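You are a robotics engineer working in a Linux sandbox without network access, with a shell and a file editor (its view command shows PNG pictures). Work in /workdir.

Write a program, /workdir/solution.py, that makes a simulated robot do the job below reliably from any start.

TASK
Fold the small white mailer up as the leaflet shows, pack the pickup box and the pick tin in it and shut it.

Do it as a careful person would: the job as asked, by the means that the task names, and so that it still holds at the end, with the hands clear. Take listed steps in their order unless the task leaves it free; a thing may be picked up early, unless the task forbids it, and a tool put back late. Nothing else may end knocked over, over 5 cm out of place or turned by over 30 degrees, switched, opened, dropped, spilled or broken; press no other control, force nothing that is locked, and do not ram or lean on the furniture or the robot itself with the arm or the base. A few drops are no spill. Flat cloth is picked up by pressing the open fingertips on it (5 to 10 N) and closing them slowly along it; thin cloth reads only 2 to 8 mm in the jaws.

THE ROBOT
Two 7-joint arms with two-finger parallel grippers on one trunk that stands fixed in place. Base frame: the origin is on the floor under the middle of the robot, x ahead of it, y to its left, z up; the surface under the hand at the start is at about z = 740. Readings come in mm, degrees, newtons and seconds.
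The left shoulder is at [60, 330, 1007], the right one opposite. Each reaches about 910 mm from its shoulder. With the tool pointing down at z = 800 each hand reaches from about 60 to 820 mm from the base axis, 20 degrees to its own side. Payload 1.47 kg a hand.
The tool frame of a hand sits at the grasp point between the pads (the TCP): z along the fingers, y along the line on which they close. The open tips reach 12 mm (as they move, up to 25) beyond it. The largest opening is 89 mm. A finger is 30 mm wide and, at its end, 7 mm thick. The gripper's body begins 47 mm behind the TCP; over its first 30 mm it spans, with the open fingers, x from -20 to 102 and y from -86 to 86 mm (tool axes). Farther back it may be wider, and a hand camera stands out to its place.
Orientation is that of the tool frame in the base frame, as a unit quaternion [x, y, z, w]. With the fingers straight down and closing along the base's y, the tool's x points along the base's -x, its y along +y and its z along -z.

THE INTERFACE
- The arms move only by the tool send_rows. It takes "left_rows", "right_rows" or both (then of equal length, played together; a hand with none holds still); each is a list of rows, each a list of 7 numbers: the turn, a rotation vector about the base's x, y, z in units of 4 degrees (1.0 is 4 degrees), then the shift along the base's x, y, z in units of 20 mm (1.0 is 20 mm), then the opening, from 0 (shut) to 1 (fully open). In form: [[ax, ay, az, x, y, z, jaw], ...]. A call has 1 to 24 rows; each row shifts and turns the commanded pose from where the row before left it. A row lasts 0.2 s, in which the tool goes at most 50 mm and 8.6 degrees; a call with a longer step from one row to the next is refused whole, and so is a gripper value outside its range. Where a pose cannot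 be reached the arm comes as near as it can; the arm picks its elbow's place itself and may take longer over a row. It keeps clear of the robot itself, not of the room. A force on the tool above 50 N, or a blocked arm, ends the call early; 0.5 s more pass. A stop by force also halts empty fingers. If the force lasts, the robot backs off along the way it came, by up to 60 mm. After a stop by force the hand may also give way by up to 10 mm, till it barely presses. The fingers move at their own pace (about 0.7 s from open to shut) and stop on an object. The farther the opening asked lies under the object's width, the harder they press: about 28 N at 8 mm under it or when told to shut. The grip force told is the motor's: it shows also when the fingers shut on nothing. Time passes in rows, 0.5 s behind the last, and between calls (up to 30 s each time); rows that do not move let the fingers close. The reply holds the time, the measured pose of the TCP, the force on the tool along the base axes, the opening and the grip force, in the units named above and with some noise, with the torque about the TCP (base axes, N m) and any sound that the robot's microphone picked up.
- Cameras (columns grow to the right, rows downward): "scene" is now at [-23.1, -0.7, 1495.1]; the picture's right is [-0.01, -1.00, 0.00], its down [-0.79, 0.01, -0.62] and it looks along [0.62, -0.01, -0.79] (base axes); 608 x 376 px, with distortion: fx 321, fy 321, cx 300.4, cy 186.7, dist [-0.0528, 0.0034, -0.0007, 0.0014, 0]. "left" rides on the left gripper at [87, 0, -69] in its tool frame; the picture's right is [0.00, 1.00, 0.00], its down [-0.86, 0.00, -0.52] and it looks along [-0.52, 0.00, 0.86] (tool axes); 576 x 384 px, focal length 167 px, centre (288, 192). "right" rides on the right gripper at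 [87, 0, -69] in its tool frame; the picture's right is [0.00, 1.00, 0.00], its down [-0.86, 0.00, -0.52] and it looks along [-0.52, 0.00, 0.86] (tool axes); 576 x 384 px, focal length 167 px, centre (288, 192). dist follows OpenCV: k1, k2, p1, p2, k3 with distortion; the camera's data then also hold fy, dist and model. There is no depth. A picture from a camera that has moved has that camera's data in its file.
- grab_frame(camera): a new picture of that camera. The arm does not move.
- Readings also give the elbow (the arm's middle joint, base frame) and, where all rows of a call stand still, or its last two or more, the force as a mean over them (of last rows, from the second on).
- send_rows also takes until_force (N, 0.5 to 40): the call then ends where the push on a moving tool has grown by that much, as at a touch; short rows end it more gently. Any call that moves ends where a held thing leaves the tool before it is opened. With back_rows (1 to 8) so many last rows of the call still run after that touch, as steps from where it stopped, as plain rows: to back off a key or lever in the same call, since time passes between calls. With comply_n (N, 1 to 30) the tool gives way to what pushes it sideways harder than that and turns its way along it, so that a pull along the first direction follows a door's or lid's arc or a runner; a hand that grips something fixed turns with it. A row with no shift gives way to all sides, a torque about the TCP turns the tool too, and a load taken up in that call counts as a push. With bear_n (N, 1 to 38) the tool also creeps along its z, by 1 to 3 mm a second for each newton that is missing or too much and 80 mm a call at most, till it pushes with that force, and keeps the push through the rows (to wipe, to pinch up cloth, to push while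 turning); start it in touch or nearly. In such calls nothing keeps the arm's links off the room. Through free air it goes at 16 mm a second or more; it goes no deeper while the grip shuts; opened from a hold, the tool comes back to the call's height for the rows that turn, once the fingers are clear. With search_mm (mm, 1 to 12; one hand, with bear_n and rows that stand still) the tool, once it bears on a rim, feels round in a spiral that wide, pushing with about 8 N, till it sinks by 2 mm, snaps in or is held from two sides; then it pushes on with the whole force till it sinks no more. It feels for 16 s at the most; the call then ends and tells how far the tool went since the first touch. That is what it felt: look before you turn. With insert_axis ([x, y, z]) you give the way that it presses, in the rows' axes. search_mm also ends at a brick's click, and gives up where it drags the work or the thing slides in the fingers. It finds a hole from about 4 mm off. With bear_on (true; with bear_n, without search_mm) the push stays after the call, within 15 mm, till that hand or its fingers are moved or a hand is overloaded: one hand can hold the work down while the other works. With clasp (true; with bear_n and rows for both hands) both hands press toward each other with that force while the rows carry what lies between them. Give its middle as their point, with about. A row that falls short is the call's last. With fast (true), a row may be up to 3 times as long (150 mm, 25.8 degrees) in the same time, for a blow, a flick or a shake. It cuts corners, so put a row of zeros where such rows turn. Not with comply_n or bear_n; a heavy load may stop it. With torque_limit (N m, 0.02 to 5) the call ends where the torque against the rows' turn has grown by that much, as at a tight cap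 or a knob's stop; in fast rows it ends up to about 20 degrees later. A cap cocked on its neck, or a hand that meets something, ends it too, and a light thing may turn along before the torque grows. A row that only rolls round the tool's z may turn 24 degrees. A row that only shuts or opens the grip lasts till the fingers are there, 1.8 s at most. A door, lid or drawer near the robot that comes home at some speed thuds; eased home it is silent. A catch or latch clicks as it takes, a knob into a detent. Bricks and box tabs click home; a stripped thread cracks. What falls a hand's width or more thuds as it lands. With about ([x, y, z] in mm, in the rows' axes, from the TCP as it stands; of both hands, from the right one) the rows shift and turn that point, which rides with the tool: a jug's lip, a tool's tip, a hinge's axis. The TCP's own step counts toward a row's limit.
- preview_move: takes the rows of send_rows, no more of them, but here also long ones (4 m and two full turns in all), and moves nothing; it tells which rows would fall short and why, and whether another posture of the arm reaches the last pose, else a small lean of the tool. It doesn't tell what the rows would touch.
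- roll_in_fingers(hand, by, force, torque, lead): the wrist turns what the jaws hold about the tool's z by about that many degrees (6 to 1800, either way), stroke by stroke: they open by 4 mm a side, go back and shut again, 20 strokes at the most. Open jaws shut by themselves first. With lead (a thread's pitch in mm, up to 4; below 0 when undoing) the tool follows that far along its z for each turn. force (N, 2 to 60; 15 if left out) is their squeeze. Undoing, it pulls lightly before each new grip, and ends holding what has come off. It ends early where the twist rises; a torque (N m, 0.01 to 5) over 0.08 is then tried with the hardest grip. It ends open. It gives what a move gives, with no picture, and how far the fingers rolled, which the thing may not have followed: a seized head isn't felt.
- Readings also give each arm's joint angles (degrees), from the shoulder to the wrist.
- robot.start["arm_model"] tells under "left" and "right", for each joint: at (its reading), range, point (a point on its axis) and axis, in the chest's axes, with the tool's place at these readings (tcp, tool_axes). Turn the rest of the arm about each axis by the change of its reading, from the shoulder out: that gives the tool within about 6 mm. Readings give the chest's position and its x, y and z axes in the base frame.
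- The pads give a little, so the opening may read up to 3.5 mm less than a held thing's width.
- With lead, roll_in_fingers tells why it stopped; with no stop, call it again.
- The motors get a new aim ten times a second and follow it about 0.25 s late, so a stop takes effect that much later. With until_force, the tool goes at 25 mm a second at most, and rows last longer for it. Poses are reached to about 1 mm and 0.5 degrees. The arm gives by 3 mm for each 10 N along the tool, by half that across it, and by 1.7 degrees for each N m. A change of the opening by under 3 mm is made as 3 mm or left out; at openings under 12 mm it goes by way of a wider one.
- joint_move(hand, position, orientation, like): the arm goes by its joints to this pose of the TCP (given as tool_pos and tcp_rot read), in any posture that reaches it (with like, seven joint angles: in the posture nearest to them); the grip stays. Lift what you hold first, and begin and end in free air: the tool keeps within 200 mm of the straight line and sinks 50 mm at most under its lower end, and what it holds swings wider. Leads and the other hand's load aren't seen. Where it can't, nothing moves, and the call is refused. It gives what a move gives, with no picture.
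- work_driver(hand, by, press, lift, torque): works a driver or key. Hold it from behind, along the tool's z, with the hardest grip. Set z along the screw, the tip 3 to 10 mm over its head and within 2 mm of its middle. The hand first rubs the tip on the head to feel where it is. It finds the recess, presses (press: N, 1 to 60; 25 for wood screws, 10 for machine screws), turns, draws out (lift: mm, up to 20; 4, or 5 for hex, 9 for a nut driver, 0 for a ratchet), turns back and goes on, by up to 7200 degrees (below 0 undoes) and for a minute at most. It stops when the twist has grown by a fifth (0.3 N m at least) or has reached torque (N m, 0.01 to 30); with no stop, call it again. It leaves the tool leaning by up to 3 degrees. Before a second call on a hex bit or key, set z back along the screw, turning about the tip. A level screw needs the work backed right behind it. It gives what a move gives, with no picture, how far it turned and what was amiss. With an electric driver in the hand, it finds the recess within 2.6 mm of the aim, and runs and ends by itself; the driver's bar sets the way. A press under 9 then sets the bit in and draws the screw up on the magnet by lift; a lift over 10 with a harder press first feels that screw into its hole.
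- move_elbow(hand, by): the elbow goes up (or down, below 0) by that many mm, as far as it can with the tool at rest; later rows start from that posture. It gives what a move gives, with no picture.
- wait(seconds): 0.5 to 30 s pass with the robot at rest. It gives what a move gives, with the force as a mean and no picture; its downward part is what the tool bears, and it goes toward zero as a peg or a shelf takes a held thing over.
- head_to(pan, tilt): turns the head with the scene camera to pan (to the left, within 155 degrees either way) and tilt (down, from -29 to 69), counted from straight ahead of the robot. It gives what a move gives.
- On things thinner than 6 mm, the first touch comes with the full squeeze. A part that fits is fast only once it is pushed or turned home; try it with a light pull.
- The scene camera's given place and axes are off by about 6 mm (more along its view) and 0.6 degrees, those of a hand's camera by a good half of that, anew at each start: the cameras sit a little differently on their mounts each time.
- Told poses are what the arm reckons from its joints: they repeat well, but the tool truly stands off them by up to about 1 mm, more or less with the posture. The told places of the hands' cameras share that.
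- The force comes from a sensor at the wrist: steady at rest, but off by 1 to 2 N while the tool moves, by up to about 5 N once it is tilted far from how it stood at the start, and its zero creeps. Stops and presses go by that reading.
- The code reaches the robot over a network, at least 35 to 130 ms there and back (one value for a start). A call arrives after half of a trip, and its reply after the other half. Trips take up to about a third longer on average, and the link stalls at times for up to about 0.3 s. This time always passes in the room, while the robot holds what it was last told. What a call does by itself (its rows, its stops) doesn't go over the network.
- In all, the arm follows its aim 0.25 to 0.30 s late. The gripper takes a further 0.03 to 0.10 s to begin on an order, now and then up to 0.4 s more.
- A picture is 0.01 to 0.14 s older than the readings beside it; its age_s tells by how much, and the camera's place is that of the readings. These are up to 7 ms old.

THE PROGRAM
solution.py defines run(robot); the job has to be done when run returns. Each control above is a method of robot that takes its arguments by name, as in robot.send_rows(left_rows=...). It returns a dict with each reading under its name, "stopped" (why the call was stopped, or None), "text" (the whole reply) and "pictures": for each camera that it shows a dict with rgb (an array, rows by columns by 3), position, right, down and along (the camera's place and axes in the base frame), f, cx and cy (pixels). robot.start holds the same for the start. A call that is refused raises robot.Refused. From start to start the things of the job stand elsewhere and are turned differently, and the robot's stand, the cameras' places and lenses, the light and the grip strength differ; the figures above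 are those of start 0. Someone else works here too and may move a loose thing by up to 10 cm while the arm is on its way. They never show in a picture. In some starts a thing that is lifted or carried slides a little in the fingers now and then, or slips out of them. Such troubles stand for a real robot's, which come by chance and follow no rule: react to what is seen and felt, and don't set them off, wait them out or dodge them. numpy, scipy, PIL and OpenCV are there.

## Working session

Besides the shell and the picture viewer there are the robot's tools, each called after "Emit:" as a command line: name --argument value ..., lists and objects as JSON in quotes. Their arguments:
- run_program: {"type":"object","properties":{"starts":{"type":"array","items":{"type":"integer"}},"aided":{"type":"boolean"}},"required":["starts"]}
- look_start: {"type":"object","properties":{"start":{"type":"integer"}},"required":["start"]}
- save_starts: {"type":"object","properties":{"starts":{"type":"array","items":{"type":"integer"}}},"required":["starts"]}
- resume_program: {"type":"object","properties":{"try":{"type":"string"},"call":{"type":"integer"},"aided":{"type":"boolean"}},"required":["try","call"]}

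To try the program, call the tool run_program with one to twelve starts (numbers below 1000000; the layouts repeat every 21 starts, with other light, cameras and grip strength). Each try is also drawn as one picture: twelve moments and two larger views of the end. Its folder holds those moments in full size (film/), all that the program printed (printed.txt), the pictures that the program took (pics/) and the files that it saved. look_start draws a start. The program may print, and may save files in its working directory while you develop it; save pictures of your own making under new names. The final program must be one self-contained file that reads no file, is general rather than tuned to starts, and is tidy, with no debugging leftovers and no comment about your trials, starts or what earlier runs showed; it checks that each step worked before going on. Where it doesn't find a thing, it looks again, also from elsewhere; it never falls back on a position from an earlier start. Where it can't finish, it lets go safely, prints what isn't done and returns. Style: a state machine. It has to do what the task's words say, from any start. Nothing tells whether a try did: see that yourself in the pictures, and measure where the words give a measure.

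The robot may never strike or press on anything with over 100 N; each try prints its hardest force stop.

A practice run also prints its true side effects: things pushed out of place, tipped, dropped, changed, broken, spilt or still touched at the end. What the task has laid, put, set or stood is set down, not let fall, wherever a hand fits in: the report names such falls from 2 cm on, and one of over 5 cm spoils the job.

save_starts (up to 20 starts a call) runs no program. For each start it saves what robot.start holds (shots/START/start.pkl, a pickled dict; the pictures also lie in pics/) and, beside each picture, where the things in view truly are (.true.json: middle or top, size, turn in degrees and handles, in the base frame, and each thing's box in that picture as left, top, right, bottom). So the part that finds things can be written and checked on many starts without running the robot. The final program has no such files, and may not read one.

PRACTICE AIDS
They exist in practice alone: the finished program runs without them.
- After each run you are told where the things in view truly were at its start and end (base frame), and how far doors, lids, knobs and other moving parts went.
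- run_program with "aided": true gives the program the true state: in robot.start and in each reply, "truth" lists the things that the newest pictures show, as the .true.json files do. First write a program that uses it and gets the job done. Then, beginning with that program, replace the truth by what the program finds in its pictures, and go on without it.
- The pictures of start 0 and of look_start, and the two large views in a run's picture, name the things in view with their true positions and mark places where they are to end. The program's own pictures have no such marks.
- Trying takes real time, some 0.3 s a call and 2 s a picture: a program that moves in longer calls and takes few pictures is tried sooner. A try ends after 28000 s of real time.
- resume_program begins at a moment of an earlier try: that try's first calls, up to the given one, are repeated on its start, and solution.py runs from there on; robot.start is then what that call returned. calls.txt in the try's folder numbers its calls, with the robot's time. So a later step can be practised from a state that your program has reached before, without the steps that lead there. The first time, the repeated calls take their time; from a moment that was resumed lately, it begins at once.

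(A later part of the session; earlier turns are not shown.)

```bash
cd /workdir && sed -n 1,420p src/p5_job.py
```

```text
# ---------------------------------------------------------------- hand poses at the mailer

def behind(point, out, lean, jaw=0, depth=0, step=12):
    """Pushing toward the base from the direction out, the wrist leaning away from it.

    The point is on the front edge of the shut fingers, or on the far pad of the open ones, depth above its end.
    """
    rot = upright(Y if out[0] else X, out, lean)
    across = np.sign(rot[:, 1] @ out) * (-jaw / 2 if jaw else 6.5)
    return jaws_at(np.asarray(point, float) + across * rot[:, 1] + depth * rot[:, 2], rot, jaw, step)


def on_end_wall(end, v, angle, lean, out=1.5, step=12):
    """Pushing near the top of the back or front wall as it stands at this angle."""
    up, outward = vec(end * cosd(angle), 0, sind(angle)), vec(end * sind(angle), 0, -cosd(angle))
    radius = np.interp(angle, (100, 140), (50, 52))
    return behind(vec(end * 54, v, 1.5) + radius * up + out * outward, end * X, lean, step=step)


def on_ear(side, end, angle, step=15):
    """Pushing an ear as it stands at this angle; the wrist leans clear of the lid and of the other hand."""
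    if end > 0:
        swing, lean = np.interp(angle, (0, 30, 60, 90, 120), (0, 10, 30, 60, 85)), np.interp(angle, (30, 120), (35, 28))
    else:
        swing, lean = np.interp(angle, (60, 150), (0, -50)), np.interp(angle, (60, 150), (20, 25))
    along, normal = vec(-end * sind(angle), side * cosd(angle), 0), vec(end * cosd(angle), side * sind(angle), 0)
    rot = upright(side * Y, vec(-sind(swing), side * cosd(swing), 0), lean)
    return against(vec(end * 56, side * 85, 24) + 36 * along + 1.5 * normal, normal, rot, step)


def at_side_wall(side, w, z, lean=0, step=15):
    """The inner edge of the shut finger ends at (w, z), the wrist leaning outward."""
    rot = upright(-side * Y, side * Y, lean)
    return Way(vec(0, side * w, z) - 15 * rot[:, 0], rot, 0, step)


def astride(side, inner, z, outer, lean=0, step=8):
    """The jaws across a side wall: the inner pad's end at (inner, z), the outer one's at w = outer."""
    jaw = (outer - inner) / cosd(lean)
    middle = vec(0, side * (inner + outer) / 2, z - jaw / 2 * sind(lean))
    return jaws_at(middle, upright(-X, side * Y, lean), jaw, step)


def lid_axes(tilt):
    """Along the lid from its hinge, and out of its inner face. The lid is shut at a tilt of 0 and upright at 90."""
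    return vec(-cosd(tilt), 0, sind(tilt)), vec(-sind(tilt), 0, -cosd(tilt))


def on_lid(tilt, along, v=0, depth=0):
    up, inward = lid_axes(tilt)
    return vec(54.6, v, 60.7) + along * up + depth * inward


def on_flap(tilt, fold, along, clear=0):
    """A point on the flap's outer face, or clear of it."""
    ahead, inward = lid_axes(tilt - fold)
    return on_lid(tilt, 104.8) + along * ahead - (1.5 + clear) * inward


def beside_lid(side, tilt, w, depth, jaw, swing=0, step=15):
    """Reaching in from the side with the jaws across the lid; the front pad ends at w, depth before the lid.

    The wrist is swung round to the front by swing.
    """
    up, inward = lid_axes(tilt)
    wrist, front = cosd(swing) * side * Y + sind(swing) * inward, cosd(swing) * inward - sind(swing) * side * Y
    rot = tool(-wrist * cosd(18) - up * sind(18), up)
    return jaws_at(on_lid(tilt, 55, side * w, depth) - jaw / 2 * front, rot, jaw, step)


def spanning(rear, front, step):
    """The left hand from above, with the ends of its two pads at these points."""
    return jaws_at((rear + front) / 2, tool(np.cross(Y, rear - front), -Y), np.linalg.norm(rear - front), step)


def over_crease(tilt, fold):
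    """One pad on the lid and one on the flap, which keeps the flap folded as the lid comes down."""
    return spanning(on_lid(tilt, np.interp(tilt, (70, 92), (78, 91)), 0, -1.5), on_flap(tilt, fold, 33), 12)


def backward(slope):
    return vec(cosd(slope), 0, -sind(slope))


# ---------------------------------------------------------------- the job

class State(Enum):
    SURVEY = auto()
    TURN_BLANK = auto()
    LIFT_LID = auto()
    BACK_WALL = auto()
    LIFT_FRONT = auto()
    FRONT_WALL = auto()
    SQUARE_UP = auto()
    RIGHT_EARS = auto()
    LEFT_EARS = auto()
    LEFT_WALL = auto()
    RIGHT_WALL = auto()
    PACK_BOX = auto()
    SHIFT_BOX = auto()
    PACK_TIN = auto()
    WINGS = auto()
    SHUT_LID = auto()
    PRESS_LID = auto()
    DONE = auto()


class Job:
    """The state machine. Each step looks, acts, checks the result and names the next state, or raises Setback."""

    ATTEMPTS = 4
    PASSES = 12  # A state also repeats after moving an item aside, and for each further slide of the blank.

    def __init__(self, robot):
        self.robot, self.arms = robot, Arms(robot)
        self.mounts = {camera: np.zeros(6) for camera in ("scene", "left", "right")}
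        self.edge = self.layout = self.mailer = None
        self.folds, self.loose, self.items = {}, set(), {}
        self.clicks, self.box_side = 0, LEFT
        self.state, self.setbacks = State.SURVEY, Counter()

    def run(self):
        passes = Counter()
        while self.state is not State.DONE:
            passes[self.state] += 1
            try:
                require(passes[self.state] <= self.PASSES, "the step does not come to an end")
                self.state = self.step()
            except (Setback, self.robot.Refused) as trouble:
                print(f"{self.state.name}: {trouble}")
                self.setbacks[self.state] += 1
                self.let_go()
                if self.setbacks[self.state] >= self.ATTEMPTS:
                    print("Not done:", ", ".join(state.name for state in list(State)[self.state.value - 1:-1]))
                    return
                if self.state is State.SHUT_LID:  # That step begins with the lid in the right hand.
                    self.state = State.WINGS
        print("The mailer is folded, packed and shut.")

    def step(self):
        return {
            State.SURVEY: self.survey,
            State.TURN_BLANK: self.turn_blank,
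            State.LIFT_LID: self.lift_lid,
            State.BACK_WALL: self.back_wall,
            State.LIFT_FRONT: self.lift_front,
            State.FRONT_WALL: self.front_wall,
            State.SQUARE_UP: self.square_up,
            State.RIGHT_EARS: lambda: self.ears(RIGHT, State.LEFT_EARS),
            State.LEFT_EARS: lambda: self.ears(LEFT, State.LEFT_WALL),
            State.LEFT_WALL: self.left_wall,
            State.RIGHT_WALL: self.right_wall,
            State.PACK_BOX: self.pack_box,
            State.SHIFT_BOX: self.shift_box,
            State.PACK_TIN: self.pack_tin,
            State.WINGS: self.wings,
            State.SHUT_LID: self.shut_lid,
            State.PRESS_LID: self.press_lid,
        }[self.state]()

    # ---- looking

    def view(self, camera):
        return View(camera, self.robot.grab_frame(camera=camera)["pictures"][camera], self.mounts, self.edge)

    def locate(self, *hands):
        """Measures where the mailer is with these hands' cameras, and works in its frame from now on."""
        for hand in hands:
            self.arms.settle(hand)
        faces = mailer_faces(self.folds, self.loose)
        views = [self.view(NAME[hand]) for hand in hands]
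        place, share = fit(views, faces, CARD_TINT, self.mailer)
        if share < 0.6:
            views.append(self.view("scene"))
            yaws = self.mailer.yaw + np.arange(-48, 49, 6)
            guesses = [view.search(faces, CARD_TINT, self.mailer, (140, 140), yaws)[0] for view in views]
            place, share = max([(place, share)] + [fit(views, faces, CARD_TINT, guess) for guess in guesses],
                               key=lambda result: result[1])
            require(share > 0.45, "the mailer is not to be seen")
        self.mailer = self.arms.frame = place
        return views

    def confirm(self, *hands):
        """Looks once more from close by; the mailer has to be about where it was."""
        before = self.mailer
        self.locate(*hands)
        require(self.mailer.distance(before) < 15 and abs(wrap(self.mailer.yaw - before.yaw)) < 6, "the mailer has moved")

    def bare(self, views, otherwise):
        """Whether the table shows where the mailer would, if its creases stood otherwise."""
        table = rectangle(self.edge + 8, self.edge + 330, -420, 420) + TABLE * Z
        card = total = 0
        for view in views:
            region = view.silhouette(mailer_faces(self.folds | otherwise), self.mailer) & view.covering(table)
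            region = (region > grown(view.silhouette(mailer_faces(self.folds), self.mailer), 3)) & ~view.dark
            card, total = card + np.sum(region & view.tinted(CARD_TINT)), total + np.sum(region)
        return total < 30 or card / total < 0.35

    def find(self, item, views):
        """Where the item lies on the table, by the first of these views that shows it, or None."""
        near, span = (self.items[item], (130, 130)) if self.items[item] else (Place(self.edge + 200, 0), (200, 600))
        for view in views:
            place, match = view.spot(item, near, span)
            if match > (0.25 if view.camera == "scene" else 0.4) and view.shows_whole(item, place):
                return place
        return None

    # ---- hands

    def park(self, hand, camera=90):
        """Takes a hand up and aside, into a good posture. Its camera's heading: 0 ahead, 90 outward, -90 inward."""
        arms = self.arms
        arms.frame = Place(min(self.mailer.x - 50, self.edge + 90), self.mailer.y)
        tip, spot = arms.aim(hand).tip, vec(0, hand * 270, 250)
        arms.go(hand, Way(vec(tip[0], tip[1], max(tip[2], 130))), Way(spot, arms.unwound(hand)))
        arms.settle(hand)
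        arms.repose(hand, Way(spot, upright(heading(hand * camera))))
        arms.frame = self.mailer

    def park_both(self, cameras=None):
        """Parks first the hand that is nearer to the mailer."""
        for hand in sorted(HANDS, key=lambda hand: hand * self.mailer.to_local(self.arms.measured(hand)[0])[1]):
            self.park(hand, cameras[hand] if cameras else 90)

    def let_go(self):
        """Opens the jaws and draws each hand back along its fingers, last the one that holds the mailer down."""
        arms = self.arms

        def draw_back(hand):
            tip, rot = arms.local(*arms.measured(hand))
            jaw = np.clip(arms.width(hand) + 12, 70 * (tip[2] > 90), OPEN)
            arms.go(hand, Way(tip, rot, jaw, rows=3), Way(tip - (tip[2] < 200) * 90 * rot[:, 2], step=15))

        hands = sorted(HANDS, key=lambda hand: arms.force(hand)[2])
        for action in (draw_back, lambda hand: self.mailer and self.park(hand, 0)):
            for hand in hands:
                try:
                    action(hand)
                except (Setback, self.robot.Refused) as trouble:
                    print(f"While letting go: {trouble}")

    def pinch(self, hand, what):
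        self.arms.go(hand, Way(jaw=0, rows=3))
        require(1.5 < self.arms.width(hand) < 6, f"the {what} is not in the jaws")

    def crease(self, hand, end, v, first, last):
        """Bends an end wall far over, so that it springs back to about upright."""
        arms = self.arms
        zero = arms.force(hand)
        arms.go(hand, *(on_end_wall(end, v, angle, 42) for angle in first),
                *(on_end_wall(end, v, angle, lean) for angle, lean in ((120, 40), (140, 33), (155, 28))))
        for angle in last:
            if np.linalg.norm(arms.force(hand) - zero) < 27:
                arms.go(hand, on_end_wall(end, v, angle, 25, step=5))
        resisted = np.linalg.norm(arms.force(hand) - zero) > 4
        arms.go(hand, *(on_end_wall(end, v, angle, lean, 4, 20) for angle, lean in ((150, 30), (120, 40), (90, 42))),
                behind((end * 115, v, 45), end * X, 42, step=20))
        require(resisted, "the wall was not under the finger")

    def steady(self, hand):
        """One hand holds the base down, leaning out of the other's way."""
        rot = upright(hand * Y, hand * Y, 20)
        self.arms.go(hand, Way((-10, hand * 60, 120), rot, 0))
        self.arms.hold_down(hand, (0, hand * 30, CARD), rot, 22)

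    @staticmethod
    def lookout(hand):
        return Way((0, hand * 150, 150), upright(hand * Y), 0)

    # ---- finding things and making room

    def survey(self):
        arms = self.arms
        arms.frame = Place(0, 0)
        for hand in HANDS:
            arms.repose(hand, Way((340, hand * 500, 250), upright(hand * Y)))
        self.robot.head_to(pan=(0, 15, -15)[self.setbacks[State.SURVEY] % 3], tilt=54)
        self.edge = None
        scene = self.view("scene")
        self.edge, faces = scene.edge, mailer_faces({})
        place, score = scene.search(faces, CARD_TINT, Place(self.edge + 180, 0), (200, 320), range(-180, 180, 6))
        require(score > 0.5, "the mailer is not to be seen")
        place = fit([scene], faces, CARD_TINT, place)[0]

        # Two views by each hand tell both where the blank is and how the cameras sit on their mounts.
        views, arms.frame = [scene], Place(min(place.x, self.edge + 150, 580), place.y)
        for cameras in ({hand: hand * Y for hand in HANDS}, {hand: X for hand in HANDS}):
            arms.move({hand: [Way((0, hand * 140, 170), upright(cameras[hand]), 0), Way(rows=2)] for hand in HANDS})
            views += [self.view(NAME[hand]) for hand in HANDS]
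        self.mailer, share = fit(views, faces, CARD_TINT, place, calibrate=True)
        require(share > 0.8, "the pictures of the mailer do not agree")
        self.edge = table_edge(scene)
        self.items = dict.fromkeys((BOX, TIN))
        self.items = {item: self.find(item, views) for item in self.items}
        require(all(self.items.values()), "the pickup box or the pick tin is not to be seen")
        self.layout = Layout(scene, self.edge, self.mailer, self.items)
        return State.TURN_BLANK

    def make_room(self, views):
        """Moves aside an item that lies where the mailer or the fingers are going to be; tells whether it did."""
        flat = self.mailer if self.state is State.TURN_BLANK else None
        turned = self.layout.turned if self.state.value <= State.SQUARE_UP.value else None
        room = self.layout.room(flat, turned, self.layout.square if turned else self.mailer)
        for item in self.items:
            self.items[item] = self.find(item, views) or self.items[item]
            if not self.items[item]:
                self.look_around_for(item)
                return True
        for item, place in self.items.items():
            if self.layout.overlaps(room, item, place):
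                others = sum(self.layout.footprint(other, at) for other, at in self.items.items() if other is not item)
                hand = self.pick(item)
                spot = self.layout.spot_for(item, self.arms.frame, hand, room | others)
                self.arms.go(hand, Way((0, 0, 20), step=10), holding=True)
                self.arms.frame = spot
                self.arms.go(hand, Way((0, 0, 20), step=20), holding=True)
                self.set_down(hand, item)
                return True
        return False

    def pick(self, item):
        """Grips an item where it lies, in whose frame the arms are then; gives the hand that holds it."""
        arms = self.arms
        if not self.items[item]:
            self.look_around_for(item)
        hand = LEFT if self.items[item].y > self.mailer.y else RIGHT

        def gripped_at(place, camera):
            return Place(place.x, place.y, camera + (item is BOX) * wrap(place.yaw - camera, 180))

        grip = gripped_at(self.items[item], hand * (-105 if item is BOX else -135))
        self.park_both({hand: hand * grip.yaw, -hand: 90})
        jaw, heights = item.width + 26, [110, 38]
        for _ in range(6):
            arms.frame = grip
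            arms.go(hand, jaws_at((0, 0, heights[0]), upright(X), jaw), Way(rows=2))
            seen = self.find(item, [self.view(NAME[hand])])
            if seen or heights[0] > 100:
                self.items[item] = seen
                require(seen, f"the {item.name} is no longer there")
            heights = heights[1:] if seen and seen.distance(grip) < 25 else [110, 38]
            grip = gripped_at(self.items[item], grip.yaw)
            if not heights:
                break
        require(not heights, f"the {item.name} does not stay put")
        arms.frame = grip
        require(not arms.go(hand, jaws_at((0, 0, 26), upright(X), jaw), jaws_at((0, 0, 7), upright(X), jaw, 5),
                            until_force=6), f"a finger came down on the {item.name}")
        arms.go(hand, jaws_at((0, 0, 7), upright(X), item.width).but(jaw=0), Way(rows=2))
        require(abs(arms.width(hand) - item.width) < 4, f"the {item.name} is not squarely in the jaws")
        self.items[item] = None
        return hand

    def look_around_for(self, item):
        """Searches the whole table, with the hands out of the head's view and then with the hands' cameras."""
        arms = self.arms
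        self.park_both()
        arms.frame = Place(0, 0)
        arms.move({hand: [Way((340, hand * 500, 250))] for hand in HANDS})
        self.items[item] = self.find(item, [self.view("scene")])
        for y in (380, 220):
            if not self.items[item]:
                arms.move({hand: [Way((self.edge + 60, hand * y, 250), upright(X), OPEN)] for hand in HANDS})
                self.items[item] = self.find(item, [self.view(NAME[hand]) for hand in HANDS])
        require(self.items[item], f"the {item.name} is not to be seen")

    def lower(self, hand, item, point):
        """Lowers the held item until it stands at this point. False if it comes down on something."""
        low = jaws_at(np.add(point, (0, 0, 4)), self.arms.aim(hand).rot, item.width, 5).but(jaw=0)
        self.arms.go(hand, low, holding=True, until_force=4)
        return self.arms.tip(hand)[2] < low.tip[2] + 14

    def release(self, hand, item):
        tip = self.arms.tip(hand)
        self.arms.go(hand, Way(tip, jaw=item.width + 8), Way(rows=2), Way(tip + 38 * Z, step=15))

    def set_down(self, hand, item):
        """Stands the held item on the table, at the origin of the arms' frame."""
        self.items[item] = self.arms.frame
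        require(self.lower(hand, item, (0, 0, 0)), f"the {item.name} came down on something")
        self.release(hand, item)
        self.park(hand)

    # ---- the end walls

    def turn_blank(self):
        arms = self.arms
        if self.make_room(self.locate(*HANDS)):
            return self.state
        slide = self.layout.next_slide(self.mailer)
        middle = slide.start.toward(slide.end, 0.5).yaw
        rots = {hand: upright(X if abs(wrap(hand * middle + 10)) < 90 else -X) for hand in HANDS}
        for hand in HANDS:
            self.park(hand, hand * (self.mailer.yaw + 180 * (rots[hand][0, 0] < 0)))

        def fingers(spread, z, step=40):
            return {hand: Way(corner + spread * np.sign(corner) + z * Z, rots[hand], 0, step)
                    for hand, corner in slide.corners.items()}

        def move(*stations, **options):
            arms.move({hand: [station[hand] for station in stations] for hand in HANDS}, **options)

        move(fingers(10, 150), fingers(10, 70))
        self.confirm(*HANDS)
        move(fingers(10, 9), fingers(10, 3, 6), fingers(3, 1.5, 4), fingers(3, -0.7, 1))
        grip, route = fingers(-1, -0.7, 3), [self.mailer.toward(slide.end, share) for share in np.linspace(0, 1, 15)[1:]]
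        move(grip, *({hand: self.carried(grip[hand], place) for hand in HANDS} for place in route), grazing=True)
        self.mailer = arms.frame = route[-1]
        move(fingers(5, 0), fingers(10, 70), fingers(10, 150))
        self.locate(*HANDS)
        require(self.mailer.distance(slide.end) < 12 and abs(wrap(self.mailer.yaw - slide.end.yaw)) < 5,
                "the mailer did not follow the fingers")
        return State.LIFT_LID if slide.end is self.layout.turned else self.state

    def carried(self, way, place):
        """Where a waypoint on the mailer gets to when the mailer moves to this place."""
        return Way(self.mailer.to_local(place.to_base(way.tip)), turn(Z, place.yaw - self.mailer.yaw) @ way.rot)

    def hold_for_back_wall(self):
```

```bash
cd /workdir && sed -n 420,760p src/p5_job.py
```

```text
    def hold_for_back_wall(self):
        """The left hand holds the base down, leaning clear of the lid. False if an item had to be moved first."""
        arms, rot = self.arms, upright(Y, -X, 37)
        for hand in HANDS:
            self.park(hand, hand * (self.mailer.yaw + 90))
        arms.move({LEFT: [Way((-60, 60, 150), upright(Y), 0)], RIGHT: [Way((270, -40, 170), upright(Y), 0)]})
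        if self.make_room(self.locate(*HANDS)):
            return False
        arms.go(LEFT, Way((-40, 0, 110), rot, 0))
        arms.hold_down(LEFT, (-20, 0, CARD), rot, 18, (3, 0))
        self.confirm(RIGHT)
        return True

    def prise_flap(self):
        """Lifts the blank's far edge by a pad's friction on it, so that it stays a little off the table."""
        arms = self.arms

        def pad(clear, z, step):
            return behind((270 + clear, 0, z), X, 6, 70, step=step)

        arms.go(RIGHT, pad(12, 40, 40), pad(12, 9, 15))
        zero = arms.force(RIGHT)
        arms.go(RIGHT, pad(9, 3, 6), pad(9, -1, 1.5))
        arms.push(RIGHT, -3 * Z, zero, np.array([Z]))
        arms.shift(RIGHT, -9 * X - arms.give(RIGHT, 4 * X), step=4)
        arms.push(RIGHT, vec(-5, 0, -3), zero, np.array([X, Z]))
        require((arms.force(RIGHT) - zero)[0] > 3.4, "the finger did not find the card's edge")
        start = arms.aim(RIGHT).tip
        arms.go(RIGHT, *(Way(start + 180 * vec(cosd(a) - 1, 0, sind(a)), step=4 if a <= 5 else 10)
                         for a in (2.5, 5, 11, 17, 24, 30, 36)), Way(rows=2))
        load = arms.force(RIGHT)
        arms.go(RIGHT, pad(15, 106, 20), Way(rows=2))
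        require(np.linalg.norm(load - arms.force(RIGHT)) > 0.8, "the card's edge slipped off the finger")

    def lift_lid(self):
        """Gets the jaws round the far edge and swings the lid up, which bends the back wall half way."""
        arms = self.arms
        if "back" in self.folds:
            return State.BACK_WALL
        if not self.hold_for_back_wall():
            return self.state
        self.prise_flap()

        def radial(angle, radius):
            return vec(54 + radius * cosd(angle), 0, radius * sind(angle))

        arms.go(RIGHT, behind((295, 0, 60), X, 25, 70, step=40), behind((285, 0, 6), X, 25, 70, step=20),
                *(behind(radial(angle, 212), X, lean, 70, depth, 18)
                  for angle, depth, lean in ((4, 11, 25), (12, 20, 28), (24, 26, 33), (36, 29, 36))))
        self.pinch(RIGHT, "flap")
        self.folds.update(back=45, lid=10)
        self.loose.add("back")
        arms.go(RIGHT, *(Way(radial(angle, radius), upright(Y, X, lean), step=25) for angle, radius, lean in (
            (55, 181, 30), (70, 181, 18), (85, 181, 6), (100, 181, -4), (108, 181, -7), (95, 179, -3), (80, 178, 10),
            (62, 177, 28))))
        arms.go(RIGHT, Way(jaw=53), Way(radial(58, 235)))
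        return State.BACK_WALL

    def back_wall(self):
        arms = self.arms
        if arms.force(LEFT)[2] < 8 and not self.hold_for_back_wall():
            return self.state
        arms.go(RIGHT, Way((260, 0, 150), upright(Y, X, 42), 0), Way((230, 0, 60)), behind((150, 0, 38), X, 42, step=40))
        self.crease(RIGHT, 1, 0, (60, 80, 100), (163, 170, 176))
        self.folds.update({"back": 73, "lid": -17} | {("back ear", side): -16 for side in HANDS})
        arms.move({LEFT: [Way((-30, 0, 30)), Way((-135, 0, 70), upright(Y))],
                   RIGHT: [Way(), Way((200, 0, 110)), Way((220, 0, 270), upright(Y))]})
        return State.LIFT_FRONT

    def look_along_the_middle(self):
        self.park(LEFT, self.mailer.yaw + 90)
        self.arms.move({LEFT: [Way((-150, 28, 150), upright(Y), 0)], RIGHT: [Way((190, -20, 270), upright(Y), 0)]})
        return self.locate(*HANDS)

    def lift_front(self):
        """Tips the mailer back by its flap, so that the left hand can pinch the front wall and bend it up."""
        arms = self.arms
        if "front" in self.folds:
            return State.FRONT_WALL
        if self.make_room(self.look_along_the_middle()):
            return self.state

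        def on_flap_end(tipped, clear=0):
            point = vec(89, 0, 165) + clear * vec(sind(34), 0, cosd(34))
            return Way(54 * X + turn(Y, tipped) @ point, upright(Y, X, 34 + tipped), step=15)

        def on_wall(tipped, angle, radius=38):
            crease = vec(54 - 108 * cosd(tipped), -28, 2.5 + 108 * sind(tipped))
            return Way(crease + radius * vec(-cosd(angle), 0, sind(angle)), upright(Y, -X, 90 - angle), step=15)

        arms.move({RIGHT: [on_flap_end(0, 70).but(jaw=60, step=40), on_flap_end(0)],
                   LEFT: [on_wall(23, 23, 100).but(jaw=50, step=40)]})
        self.pinch(RIGHT, "flap")
        arms.go(RIGHT, *map(on_flap_end, (9, 18, 27)))
        arms.go(LEFT, on_wall(23, 23))
        self.pinch(LEFT, "front wall")
        arms.go(RIGHT, Way(jaw=50, rows=3), on_flap_end(27, 60), Way((240, 0, 200)), Way((220, 0, 270), upright(Y)))
        self.folds["front"] = 58
        self.loose.add("front")
        arms.go(LEFT, on_wall(15, 35), on_wall(7, 48), *(on_wall(0, angle) for angle in (60, 80, 100, 120, 100, 80, 62)))
        arms.go(LEFT, Way(jaw=40, rows=3), on_wall(0, 62, 120))
        return State.FRONT_WALL

    def front_wall(self):
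        arms = self.arms
        if self.make_room(self.look_along_the_middle()):
            return self.state
        arms.go(RIGHT, Way((15, 28, 270)), Way((15, 28, 100)))
        arms.hold_down(RIGHT, (20, 28, CARD), upright(Y), 23, (-6, 0))
        self.confirm(LEFT)
        arms.go(LEFT, Way((-150, -50, 50), upright(Y, -X, 42), 0), on_end_wall(-1, -50, 30, 42, step=25))
        self.crease(LEFT, -1, -50, (45, 60, 80, 100), (163,))
        self.folds.update({"front": 80} | {("front ear", side): -28 for side in HANDS})
        arms.move({LEFT: [Way(), Way((-110, -50, 100), upright(Y), 40)],
                   RIGHT: [Way((10, 28, 60)), Way((10, 28, 270))]})
        return State.SQUARE_UP

    def grip_front_wall(self, hand, lean):
        """Pinches the front wall from above, which also sets it upright; gives the waypoint of the grip."""
        grip = Way(vec(-54, hand * 42, 22), upright(hand * Y, hand * Y, lean))
        self.arms.go(hand, Way(grip.tip - 8 * X - 85 * grip.rot[:, 2], grip.rot, 50), Way(grip.tip - 8 * X, step=20),
                     grip.but(jaw=0, rows=3))
        require(1.5 < self.arms.width(hand) < 6, "the front wall is not in the jaws")
        self.folds["front"] = 90
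        return grip

    def leave_front_wall(self, hand):
        tip, rot, *_ = self.arms.aim(hand)
        self.arms.go(hand, Way(jaw=30), Way(rows=2), Way(tip - 70 * rot[:, 2], step=25))

    def square_up(self):
        """Draws the mailer by its front wall to where it stands square before the robot."""
        arms, goal = self.arms, self.layout.square
        arms.move({LEFT: [Way((-110, 45, 150), upright(Y), 40)], RIGHT: [Way((150, -120, 270), upright(Y), 0)]})
        self.locate(*HANDS)
        grip = self.grip_front_wall(LEFT, 0)
        arms.go(LEFT, *(self.carried(grip, self.mailer.toward(goal, share)) for share in np.linspace(0, 1, 12)[1:]))
        self.mailer = arms.frame = goal
        self.leave_front_wall(LEFT)
        return State.RIGHT_EARS

    # ---- the ears and the side walls

    def look_from_both_sides(self):
        """Locates the mailer with both hands free, after moving aside whatever is in the way."""
        for _ in range(3):
            self.park_both()
            self.arms.move({hand: [self.lookout(hand)] for hand in HANDS})
            if not self.make_room(self.locate(*HANDS)):
                break

    def nudge_ears(self, side):
        """Pushes both ears in as far as they will stay, since an ear that stands out jams the side wall."""
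        self.arms.go(side, Way((0, side * 150, 25), upright(side * Y), 36), Way((0, side * 84, 25), step=15),
                     Way((0, side * 150, 40)))

    def ears(self, side, following):
        arms = self.arms
        self.look_from_both_sides()
        self.steady(-side)
        self.confirm(side)
        for end in (1, -1):
            arms.go(side, Way((end * 60, side * 190, 100), on_ear(side, end, 0).rot, 0),
                    Way((end * 108, side * 185, 45)), Way((end * 108, side * 124, 30)),
                    *(on_ear(side, end, angle) for angle in (0, 30, 60, 90, 120, 145, 163)))
            arms.go(side, *(on_ear(side, end, angle, 20) for angle in (145, 120, 90, 65)),
                    Way((end * 25, side * 150, 45)), Way((0, side * 170, 100)))
        self.nudge_ears(side)
        arms.move({side: [self.lookout(side)], -side: [Way((0, -side * 45, 60)), Way((0, -side * 90, 130))]})
        self.folds.update({"front": 81, "back": 73, ("front ear", side): 80, ("back ear", side): 80})
        views = self.locate(side)
        require(all(self.bare(views, {(ear, side): -10}) for ear in ("front ear", "back ear")), "an ear still stands out")
        return following

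    def raise_side_wall(self, side, grip):
        """Stands the side wall up and takes its top between the open jaws; the other hand holds the front wall."""
        arms = self.arms

        def at(w, z, lean=0, step=15):
            return at_side_wall(side, w, z, lean, step)

        def arc(angle, lean, radius=85):
            return at(88.2 + radius * cosd(angle), 1.5 + radius * sind(angle), lean)

        self.locate(side)
        if ("outer", side) not in self.folds:
            self.nudge_ears(side)
        arms.go(side, Way((0, side * 240, 130), upright(X), 0))
        # The mailer is tipped, so that the fingers get under the wall's edge.
        pivot, tipped = vec(0, -side * 88, 0), turn(side * X, 9)
        arms.move({side: [at(235, 110, 10, 40), at(230, 24, 34, 30), at(190, 22, 34)],
                   -side: [Way(pivot + tipped @ (grip.tip - pivot), tipped @ grip.rot)]})
        arms.move({side: [Way(), arc(15, 34), arc(30, 34), arc(45, 34), arc(60, 34), arc(75, 30), arc(90, 20, 88),
                          arc(100, 10, 92), at(62, 93)], -side: [grip.but(tip=grip.tip - 2 * Z, rows=3)]})
        arms.go(side, Way((0, side * 69, 93), upright(-X), 0))
        self.folds["outer", side] = 90
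        self.loose.add(("outer", side))
        require(self.bare([self.view(NAME[side])], {("outer", side): 0}), "the side wall has not come up")
        arms.go(side, *(astride(side, 69, 93, 69 + jaw) for jaw in (12, 25, 38, 50)), astride(side, 52, 82, 102, step=10))

    def roll_inner_wall(self, side):
        """Rolls the inner wall over the ears, lets its tabs drop into their slots and presses them home."""
        arms = self.arms

        def follow(*stations, rows=1):
            arms.go(side, *(astride(side, *station).but(rows=rows) for station in stations))

        if ("inner", side) in self.folds:  # The wall may have sprung half open again.
            arms.go(side, astride(side, 60, 140, 135, 30, 40), astride(side, 60, 88, 135, 30, 15))
            follow((20, 88, 94, 30))
        else:
            follow((45, 72, 98, 5))
        self.folds.update({("top", side): 60, ("inner", side): 60})
        follow((43, 64, 94, 15), (50, 58, 90, 17), (52, 44, 90, 15), (50, 30, 90, 10), (51, 18, 90, 3), (54, 11, 90))
        # The pads rise as they close, or their friction would jam the tabs on the floor.
        follow((62, 13, 90), (70, 15, 90), (74, 17, 90), (78, 17, 90), (82, 17, 88), (82, 17, 88), rows=2)
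        require(7 < arms.width(side) < 13, "the side wall is not doubled between the jaws")
        follow((82, 14, 88), (76, 14, 90), (82, 14, 88), (82, 11, 88), (76, 11, 90), rows=3)
        arms.go(side, astride(side, 60, 14, 100).but(rows=2), astride(side, 60, 90, 100, step=25))
        for w in (82, 85):  # The finger slides off inward if the mailer has given way.
            arms.go(side, Way((0, side * w, 95), jaw=0))
            pressed = arms.press(side, (0, side * w, RIM), upright(-X), 20)
            arms.go(side, Way((0, side * w, 66), step=6), Way((0, side * 90, 110)))
            if pressed > 12:
                break
        require(self.latched(side), "the tabs did not click home")

    def latched(self, side):
        """Whether a side wall's tabs were heard to click home; if so, the wall counts as done."""
        if self.arms.clicks == self.clicks:
            return False
        self.clicks = self.arms.clicks
        self.folds.update({"front": 90, "back": 90} | {(name, side): 90 for name in (
            "outer", "top", "inner", "front ear", "back ear")})
        self.loose -= {("outer", side)}
        return True

    def brace_end_walls(self):
        """The right hand drags its two ears together to their stop and eases off: both end walls then stand upright."""
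        arms = self.arms

        def pads(u, z, jaw, step=40):
            return jaws_at((middle + u, -88, z), upright(-Y), jaw, step)

        arms.go(RIGHT, self.lookout(RIGHT).but(jaw=88))
        self.locate(RIGHT)
        middle = -1
        for _ in range(4):
            arms.go(RIGHT, pads(3, 80, 88), pads(3, 68, 88), pads(3, 49, 88, 5))
            route = [pads(2, 48, 80), pads(1, 46.5, 72), pads(0, 45, 64)]
            for jaw in (56, 50, 44):  # The hand sinks once both pads are past the ears' shoulders.
                arms.go(RIGHT, *route, pads(-0.5, 44, jaw), Way(rows=2))
                (u, _, z), route = arms.tip(RIGHT), []
                if z < 46.8 and abs(u) < 4:
                    arms.go(RIGHT, pads(-0.5, 45.5, 62).but(rows=2))
                    return
            arms.go(RIGHT, pads(0, 80, 44))
            middle -= np.clip(0.6 * u, -3, 3)  # The hand is drawn toward an ear on which a pad sticks.
        raise Setback("the end walls do not stand upright")

    def left_wall(self):
        if not self.latched(LEFT):
            self.look_from_both_sides()
            if ("inner", LEFT) not in self.folds:
                self.raise_side_wall(LEFT, self.grip_front_wall(RIGHT, 20))
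                self.leave_front_wall(RIGHT)
            self.brace_end_walls()
            self.roll_inner_wall(LEFT)
            self.arms.go(RIGHT, Way((0, -88, 75)), Way((0, -140, 130), jaw=0))
        return State.RIGHT_WALL

    def right_wall(self):
        if not self.latched(RIGHT):
            self.look_from_both_sides()
            grip = self.grip_front_wall(LEFT, 20)
            if ("inner", RIGHT) not in self.folds:
                self.raise_side_wall(RIGHT, grip)
            self.roll_inner_wall(RIGHT)
            self.leave_front_wall(LEFT)
        self.loose = {"lid"}
        return State.PACK_BOX

    # ---- packing

    def look_from_above(self, hand, height=130):
        """Locates the folded mailer from between a hand's open fingers."""
        tip = self.arms.aim(hand).tip
        self.arms.go(hand, Way(vec(*tip[:2], max(tip[2], height - 20)), step=25),
                     Way((0, 0, height), upright(-X), OPEN), Way(rows=2))
        return self.locate(hand)[0]

    def lies_inside(self, hand, item):
        view = self.look_from_above(hand)
        return view.shows_on_card(item.mark, view.covering(self.mailer.to_base(rectangle(-35, 45, -62, 62) + 20 * Z)))

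    def pack(self, item, u, v):
        """Sets an item down in the mailer, lengthwise from front to back. If it doesn't go in, it is put back."""
        arms = self.arms
        if self.setbacks[self.state]:
            self.park(LEFT, -160)
            if self.lies_inside(LEFT, item):
                return True
        hand = self.pick(item)
        origin = arms.frame
        arms.go(hand, Way((0, 0, 38), step=16), holding=True)
        arms.frame = self.mailer
        tip, rot, *_ = arms.aim(hand)
        route = [Way(vec(tip[0], hand * max(hand * tip[1], 230), 38), rot),
                 Way((0, hand * 190, 38), upright(heading(hand * -160))), Way((0, hand * 165, 85)),
                 Way((u, v, 85), upright(-X))]
        arms.go(hand, *route, Way(rows=2), holding=True)
        self.locate(hand)
        arms.go(hand, Way((u, v, 78), upright(-X)), holding=True)
        if not self.lower(hand, item, (u, v, CARD)):
            arms.go(hand, *route[::-1], holding=True)
            arms.frame = origin
            arms.go(hand, Way((0, 0, 38), upright(X)), holding=True)
            self.set_down(hand, item)
            return False
        if item is BOX:  # Only against the back wall does the box leave room for the flap.
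            tip = arms.tip(hand) + 3 * Z
            arms.go(hand, Way(tip), Way(tip + 10 * X, step=4), holding=True)
            self.lower(hand, item, (u + 10, v, CARD))
        self.release(hand, item)
        require(self.lies_inside(hand, item), f"the {item.name} is not in the mailer")
        return True

    def pack_box(self):
        return State.SHIFT_BOX if self.pack(BOX, 0, 15 * self.box_side) else State.PACK_BOX

    def shift_box(self):
        """Pushes the box to one side to make room for the tin, while the other hand backs the mailer up."""
        arms, side = self.arms, self.box_side
        self.park_both({side: 90, -side: -160})
        self.look_from_above(-side)
        before, stop = self.mailer, against(vec(4, side * 92, 22), side * Y, upright(side * Y, side * Y, 38)).but(jaw=40)
        arms.move({side: [stop.but(tip=stop.tip + (0, side * 50, 60)), stop.but(tip=stop.tip + side * 15 * Y),
                          stop.but(step=8)],
                   -side: [Way((4, -side * 28, 110), upright(-X), 0), Way((4, -side * 28, 45))]})
        arms.go(-side, Way((4, -side * 28, 9), step=5), until_force=6)
        z = arms.tip(-side)[2]
```

```bash
cd /workdir && cat src/p1_base.py src/p2_arms.py
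```

```text
"""Folds the small white mailer as its leaflet shows, packs the pickup box and the pick tin, and shuts it.

Lengths are in mm, angles in degrees, forces in N. Most moves are written in the mailer's frame: its origin
lies on the table under the middle of the base, u (x) points to the lid, v (y) to the left and z up;
w is the distance from the middle toward the side that is being worked on.
"""
import math
import re
from collections import Counter
from dataclasses import dataclass
from enum import Enum, auto
from typing import NamedTuple

import cv2
import numpy as np
from scipy.optimize import least_squares
from scipy.spatial.transform import Rotation

TABLE = 740.0
X, Y, Z = np.eye(3)
LEFT, RIGHT = 1, -1
HANDS = (LEFT, RIGHT)
NAME = {LEFT: "left", RIGHT: "right"}


class Setback(Exception):
    """A step did not work out."""


def require(condition, complaint):
    if not condition:
        raise Setback(complaint)


# ---------------------------------------------------------------- geometry

def vec(*values):
    return np.array(values, float)


def unit(v):
    return np.asarray(v, float) / np.linalg.norm(v)


def sind(angle):
    return math.sin(math.radians(angle))


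def cosd(angle):
    return math.cos(math.radians(angle))


def wrap(angle, period=360):
    return (angle + period / 2) % period - period / 2


def heading(angle):
    return vec(cosd(angle), sind(angle), 0)


def turn(axis, angle):
    return cv2.Rodrigues(unit(axis) * math.radians(angle))[0]


class Place(NamedTuple):
    """A frame that lies on the table."""
    x: float
    y: float
    yaw: float = 0.0

    @property
    def axes(self):
        return turn(Z, self.yaw)

    def to_base(self, points):
        return np.asarray(points, float) @ self.axes.T + vec(self.x, self.y, TABLE)

    def to_local(self, points):
        return (np.asarray(points, float) - vec(self.x, self.y, TABLE)) @ self.axes

    def toward(self, other, share):
        return Place(self.x + share * (other.x - self.x), self.y + share * (other.y - self.y),
                     self.yaw + share * wrap(other.yaw - self.yaw))

    def distance(self, other):
        return math.hypot(other.x - self.x, other.y - self.y)


# ---------------------------------------------------------------- the things

CARD = 3.0
RIM = 62.0


def mailer_cut():
    """The blank's panels: name -> (parent, point on the crease, direction of the crease, outline when flat)."""
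    def across(half):
        return half + [(u, -v) for u, v in reversed(half)]

    cut = {
        "base": (None, None, None, across([(-54, 88.2), (54, 88.2)])),
        "front": ("base", (-54, 0), Y, across([(-101.5, 0.1), (-104.5, 8), (-112.4, 11), (-112.4, 85), (-54, 85)])),
        "back": ("base", (54, 0), -Y, across([(54, 85), (113.2, 85)])),
        "lid": ("back", (113.2, 0), -Y, across([(113.2, 77.2), (218, 77.2)])),
        "flap": ("lid", (218, 0), -Y, across([(218, 72), (253.5, 72), (264.5, 65.5), (270, 54)])),
    }
    ear = [(56.5, 85), (110, 85), (109.5, 108), (95.3, 134.5), (56.5, 134.5)]
    wing = [(115, 77.2), (118, 87.5), (124, 98.5), (134, 109), (147, 119.5), (159, 126.5), (193, 126.5), (211, 77.2)]
    for s in HANDS:
        for name, parent, w, outline in (
                ("front ear", "front", 85, [(-u, v) for u, v in ear]),
                ("back ear", "back", 85, ear),
                ("wing", "lid", 77.2, wing),
                ("outer", "base", 88.2, [(-55.3, 88.2), (55.3, 88.2), (55.3, 147.5), (-55.3, 147.5)]),
                ("top", ("outer", s), 147.2, [(-51.3, 147.2), (51.3, 147.2), (51.3, 154.1), (-51.3, 154.1)]),
                ("inner", ("top", s), 154.1, [(-51.8, 154.1), (51.8, 154.1), (47.8, 211), (-47.8, 211)])):
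            cut[name, s] = (parent, (0, s * w), s * X, [(u, s * v) for u, v in outline])
    return cut


CUT = mailer_cut()


class Face(NamedTuple):
    """A flat face of a thing."""
    corners: np.ndarray
    normal: np.ndarray
    firm: bool = True  # Its edges are known well enough to measure the thing's place by.
    plain: bool = True  # It shows the thing's own tint, not the glow of the table.


def mailer_faces(folds, loose=()):
    """Both faces of each panel, with the creases bent by the angles in folds. Loose panels may stand otherwise."""
    poses, faces = {}, []
    for name, (parent, point, axis, outline) in CUT.items():
        rot, shift, firm = poses.get(parent, (np.eye(3), vec(0, 0, CARD / 2), True))
        if folds.get(name):
            bend, pivot = turn(axis, folds[name]), vec(*point, 0)
            rot, shift = rot @ bend, rot @ (pivot - bend @ pivot) + shift
        firm = firm and name not in loose
        poses[name] = rot, shift, firm
        middle = np.c_[outline, np.zeros(len(outline))] @ rot.T + shift
        for normal in (rot[:, 2], -rot[:, 2]):
            plain = normal[2] > 0.5 or normal @ (middle.mean(0) - RIM / 2 * Z) < 0
            faces += [Face(middle + side * CARD / 2 * normal, normal, firm, plain) for side in ((1,) if plain else (1, -1))]
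    return faces


def prism_faces(outline, bottom, top):
    low, high = (np.c_[outline, np.full(len(outline), z)] for z in (bottom, top))
    return [Face(high, Z)] + [Face(np.array([low[i - 1], low[i], high[i], high[i - 1]]),
                                   unit(np.cross(low[i] - low[i - 1], Z))) for i in range(len(low))]


@dataclass(eq=False)
class Item:
    """A thing to be packed. Its own x runs along the fingers' width, its y across the jaws."""
    name: str
    faces: list
    tint: tuple  # range of its warmth, see View
    mark: str  # the colour that nothing else has
    width: float
    radius: float
    yaws: tuple  # the turns in which it looks different


BOX = Item("pickup box", prism_faces([(46, 21), (-46, 21), (-46, -21), (46, -21)], 0, 19), (-9, -0.25), "teal",
           42, 50, tuple(range(-180, 0, 10)))
TIN = Item("pick tin", prism_faces([25 * heading(a)[:2] for a in range(0, 360, 15)], 8, 16), (0.2, 9), "orange",
           50, 25, (0,))
CARD_TINT = (-9, -0.2)


# ---------------------------------------------------------------- moving

TIP = 24.0  # from the TCP to the ends of the shut fingers
OPEN = 89.0
JOINT_STIFFNESS = vec(430, 520, 800, 800, 400, 400, 400)  # N m / rad


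class Way(NamedTuple):
    """A waypoint: where the ends of the shut fingers are, the tool's axes and the opening. None: as before."""
    tip: object = None
    rot: object = None
    jaw: float = None
    step: float = 40.0  # the longest row
    rows: int = 1  # the fewest rows

    def but(self, **changes):
        return self._replace(**changes)


def tool(along, camera):
    """Tool axes with the fingers along one direction and the camera's side toward another."""
    z = unit(along)
    x = unit(camera - z * np.dot(camera, z))
    return np.column_stack([x, np.cross(z, x), z])


def upright(camera, toward=X, lean=0):
    """Fingers down, with the wrist leaning toward a direction."""
    return turn(np.cross(Z, toward), lean) @ tool(-Z, camera)


def shortfall(jaw):
    """How far the finger ends draw back at this opening."""
    return 54.3 - math.sqrt(55 ** 2 - (jaw / 2 - 8.5) ** 2)


def jaws_at(point, rot, jaw, step=40.0):
    """The waypoint that has the middle between the open finger ends at this point."""
    return Way(np.asarray(point, float) + shortfall(jaw) * rot[:, 2], rot, jaw, step)


def against(point, normal, rot, step=40.0):
    """The waypoint at which the shut fingers rest at this point on a face with this normal."""
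    a, b = rot[:, 0] @ normal, rot[:, 1] @ normal
    offset = 15 * math.tanh(5 * a) * rot[:, 0] + 7 * math.tanh(5 * b) * rot[:, 1]
    return Way(point + offset + normal * (15 * abs(a) + 7 * abs(b) - offset @ normal), rot, 0, step)


class Chain:
    """The kinematics of one arm in the base frame."""

    def __init__(self, start, hand):
        model, origin, axes = start["arm_model"][NAME[hand]], start["chest position"], np.array(start["chest axes"])
        self.zero, self.range = np.array(model["at"]), np.array(model["range"])
        self.points, self.axes = np.array(model["point"]) @ axes + origin, np.array(model["axis"]) @ axes
        self.tcp = np.array(model["tcp"]) @ axes + origin
        self.rot = Rotation.from_matrix((np.array(model["tool_axes"]) @ axes).T).as_matrix()
        self.hand = hand

    def forward(self, joints):
        """The TCP, the tool's axes, and a point on each joint's axis and its direction."""
        rot, shift, points, axes = np.eye(3), np.zeros(3), np.zeros((7, 3)), np.zeros((7, 3))
        for i in range(7):
            points[i], axes[i] = rot @ self.points[i] + shift, rot @ self.axes[i]
            bend = turn(axes[i], joints[i] - self.zero[i])
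            rot, shift = bend @ rot, bend @ (shift - points[i]) + points[i]
        return rot @ self.tcp + shift, rot @ self.rot, points, axes

    def posture(self, tcp, rot):
        """Joint angles for this pose with the elbow up and the wrist unflipped."""
        camera = self.hand * math.degrees(math.atan2(rot[1, 0], rot[0, 0]))
        wanted = vec(0, 20, 15, 110, 0, 50, wrap(camera + 35) - 15)
        joints = wanted.copy()
        for k in range(60):
            at, axes_now, points, axes = self.forward(joints)
            error = np.r_[(tcp - at) / 300, cv2.Rodrigues(rot @ axes_now.T)[0].ravel()]
            jacobian = np.vstack([np.cross(axes, at - points).T / 300, axes.T])
            inverse = jacobian.T @ np.linalg.inv(jacobian @ jacobian.T + 1e-3 * np.eye(6))
            change = inverse @ error + (k < 45) * 0.3 * (np.eye(7) - inverse @ jacobian) @ np.radians(wanted - joints)
            joints += np.degrees(change * min(1, 0.4 / (np.abs(change).max() + 1e-9)))
            joints = np.clip(joints, self.range[:, 0] + 2, self.range[:, 1] - 2)
        return joints


class Arms:
    """Moves both arms along waypoints that are given in a frame on the table."""

    def __init__(self, robot):
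        self.robot, self.reply = robot, robot.start
        self.frame = Place(0, 0)
        self.chains = {hand: Chain(robot.start, hand) for hand in HANDS}
        self.ordered = {hand: self.measured(hand) for hand in HANDS}
        self.jaws = {hand: self.width(hand) for hand in HANDS}
        self.clicks = 0
        self.adrift = set()  # hands whose commanded pose is known only roughly, since they were stopped under load

    def reading(self, hand, name):
        return np.asarray(self.reply[f"{NAME[hand]}_{name}"], float)

    def measured(self, hand):
        return self.reading(hand, "tool_pos"), Rotation.from_quat(self.reading(hand, "tcp_rot")).as_matrix()

    def width(self, hand):
        return float(self.reading(hand, "width"))

    def force(self, hand):
        return self.reading(hand, "contact_force") @ self.frame.axes

    def local(self, tcp, rot):
        return self.frame.to_local(tcp + TIP * rot[:, 2]), self.frame.axes.T @ rot

    def in_base(self, way):
        rot = self.frame.axes @ way.rot
        return self.frame.to_base(way.tip) - TIP * rot[:, 2], rot

    def aim(self, hand):
        """The waypoint that the hand was last sent to."""
        return Way(*self.local(*self.ordered[hand]), self.jaws[hand])

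    def tip(self, hand):
        """Where the hand's finger ends are."""
        return self.local(*self.measured(hand))[0]

    def give(self, hand, force):
        """How far the arm gives way to this force on the finger ends."""
        tcp, rot, points, axes = self.chains[hand].forward(self.reading(hand, "joint angles"))
        jacobian = (np.cross(axes, tcp + TIP * rot[:, 2] - points) @ self.frame.axes).T / 1000
        return 1000 * (jacobian / JOINT_STIFFNESS) @ jacobian.T @ force

    def rows_for(self, routes):
        """Cuts the hands' routes into rows that keep step with each other."""
        now, rows = {hand: self.aim(hand) for hand in routes}, []
        for k in range(max(map(len, routes.values()))):
            legs, count = {}, 1
            for hand, route in routes.items():
                way, old = route[k] if k < len(route) else Way(), now[hand]
                new = Way(*(old[i] if way[i] is None else way[i] for i in range(3)))
                shift, spin = np.asarray(new.tip, float) - old.tip, Rotation.from_matrix(new.rot @ old.rot.T)
                legs[hand], now[hand] = (old, shift, spin.as_rotvec(), new.jaw), new.but(tip=old.tip + shift)
                count = max(count, way.rows, math.ceil(np.linalg.norm(shift) / way.step - 1e-6),
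                            math.ceil(math.degrees(spin.magnitude()) / 7 - 1e-6))
            rows += [{hand: Way(old.tip + shift * i / count, cv2.Rodrigues(spin * i / count)[0] @ old.rot, jaw)
                      for hand, (old, shift, spin, jaw) in legs.items()} for i in range(1, count + 1)]
        return rows

    def send(self, rows, **options):
        """Plays up to 24 rows. If they end early, gives the reason, the hand concerned and the rows played."""
        lists, poses = {}, [self.ordered]
        for row in rows:
            poses.append(poses[-1] | {hand: self.in_base(way) for hand, way in row.items()})
            for hand, way in row.items():
                (tcp, rot), (old_tcp, old_rot) = poses[-1][hand], poses[-2][hand]
                spin = np.degrees(Rotation.from_matrix(rot @ old_rot.T).as_rotvec())
                lists.setdefault(f"{NAME[hand]}_rows", []).append(
                    np.r_[spin / 4, (tcp - old_tcp) / 20, np.clip(way.jaw / OPEN, 0, 1)].tolist())
        self.reply = self.robot.send_rows(**lists, **options)
        text = self.reply["text"]
        self.clicks += text.count("click")
        end = (re.search(r"stopped in row (?P<row>\d+) \((?P<hand>\w+) hand", text)
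               or re.search(r"(?P<hand>\w+) hand out of reach.*?row (?P<row>\d+)", text))
        played = int(end["row"]) if end else len(rows)
        self.ordered = poses[played]
        self.jaws.update({hand: way.jaw for hand, way in rows[max(played - 1, 0)].items()})
        if not end and not self.reply["stopped"]:
            return None
        hand = RIGHT if end and end["hand"] == NAME[RIGHT] else LEFT
        if not self.reply["stopped"]:
            reason, halted = "reach", [hand]
        elif "as much as was asked" in text:
            reason, halted = "touch", list(rows[0])
        else:
            reason, halted = "loss" if "held thing" in text else "block", HANDS
        self.ordered.update({hand: self.measured(hand) for hand in halted})
        self.adrift.update(halted)
        return reason, hand, played

    def settle(self, hand):
        """In free air a hand stands where it was sent, which tells its commanded pose again."""
        if hand in self.adrift:
            self.ordered[hand] = self.measured(hand)
            self.adrift.remove(hand)

    def move(self, routes, holding=False, grazing=False, **options):
        """Takes the hands along their routes (hand -> waypoints). True if until_force ended the move."""
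        rows, jolts = self.rows_for(routes), 0
        while rows:
            before = {hand: self.aim(hand) for hand in HANDS}
            bearing = [hand for hand in HANDS if hand not in routes and np.linalg.norm(self.force(hand)) > 8]
            stop = self.send(rows[:24], **options)
            if not stop:
                rows = rows[24:]
                continue
            reason, hand, played = stop
            if reason == "touch":
                return True
            if reason == "reach":
                miss = np.linalg.norm(self.tip(hand) - rows[played - 1][hand].tip)
                require(miss < 25, f"the {NAME[hand]} hand cannot reach that far")
                rows = self.leading_to(rows[played:], {})
                continue
            # The move goes on after a jolt to a hand that rubs on the work, or when loose card left the jaws.
            jolts += reason == "block"
            rubbing = hand in bearing or (grazing and np.linalg.norm(self.force(hand)) < 12)
            require(reason == "loss" or (jolts < 3 and rubbing), f"the {NAME[hand]} hand was blocked")
            require(not holding or hand not in routes, "the thing slipped out of the fingers")
            rows = self.leading_to(rows[max(played - 1 - (reason == "block"), 0):],
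                                   {hand: before[hand].but(step=4) for hand in HANDS if hand not in routes})
        for hand in routes:
            if np.linalg.norm(self.tip(hand) - self.aim(hand).tip) > 10 + 1.5 * np.linalg.norm(self.force(hand)):
                self.adrift.add(hand)
                raise Setback(f"the {NAME[hand]} hand fell short of its aim")
        return False

    def leading_to(self, rows, still):
        """These rows, behind those that take the hands at rest back to their places and the others to the first row."""
        if not rows:
            return []
        lead = self.rows_for({hand: [Way()] * len(still) + [way] for hand, way in rows[0].items()}
                             | {hand: [way] for hand, way in still.items()})
        return lead + [lead[-1] | row for row in rows[1:]]

    def go(self, hand, *ways, **options):
        return self.move({hand: ways}, **options)

    def shift(self, hand, by, step=40.0, **options):
        return self.go(hand, Way(self.aim(hand).tip + by, step=step), **options)

    def unwound(self, hand):
        """The tool's axes after a roll that takes the last joint well away from its ends."""
        joints = self.reading(hand, "joint angles")
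        axis = self.chains[hand].forward(joints)[3][6] @ self.frame.axes
        return turn(axis, np.clip(joints[6], -100, 100) - joints[6]) @ self.aim(hand).rot

    def repose(self, hand, way):
        """Takes a hand in free air to this waypoint, by its joints unless its posture is already about right."""
        tcp, rot = self.in_base(way)
        joints = self.chains[hand].posture(tcp, rot)
        if np.abs(joints - self.reading(hand, "joint angles")).max() > 35:
            self.reply = self.robot.joint_move(hand=NAME[hand], position=tcp.tolist(), like=joints.tolist(),
                                               orientation=Rotation.from_matrix(rot).as_quat().tolist())
            self.ordered[hand] = self.measured(hand) if self.reply["stopped"] else (tcp, rot)
            self.adrift.discard(hand)
            require(not self.reply["stopped"], "a hand was blocked")
        else:
            self.go(hand, way)

    def push(self, hand, force, zero, along=np.eye(3), enough=lambda: False):
        """Leans the fingers on what they touch until they exert this force, as far as it lies along these axes."""
        size = np.linalg.norm(force)
        for _ in range(4):
            missing = along.T @ along @ (force + self.force(hand) - zero)
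            if np.linalg.norm(missing) < max(1.2, 0.12 * size) or enough():
                break
            self.shift(hand, self.give(hand, missing * min(1, size / np.linalg.norm(missing))), step=4)
        return (zero - self.force(hand)) @ force / size

    def press(self, hand, point, rot, force, sideways=(0, 0)):
        """Presses the shut fingers down on the card at this point, but no deeper than it gives; tells how hard."""
        tip = np.asarray(point, float) + (15 * abs(rot[2, 0]) + 1.5 * abs(rot[2, 1])) * Z
        self.go(hand, Way(tip + 22 * Z, rot, 0), Way(tip + 9 * Z, step=14))
        zero = self.force(hand)
        self.go(hand, Way(tip + 3 * Z), Way(tip - Z, step=2), Way(tip - self.give(hand, force * Z), step=6))
        return self.push(hand, vec(*sideways, -force), zero, enough=lambda: self.tip(hand)[2] < tip[2] - 3)

    def hold_down(self, hand, point, rot, force, sideways=(0, 0)):
        require(self.press(hand, point, rot, force, sideways) > force / 2 and self.tip(hand)[2] < point[2] + 14,
                "the fingers did not come to bear on the mailer")
```

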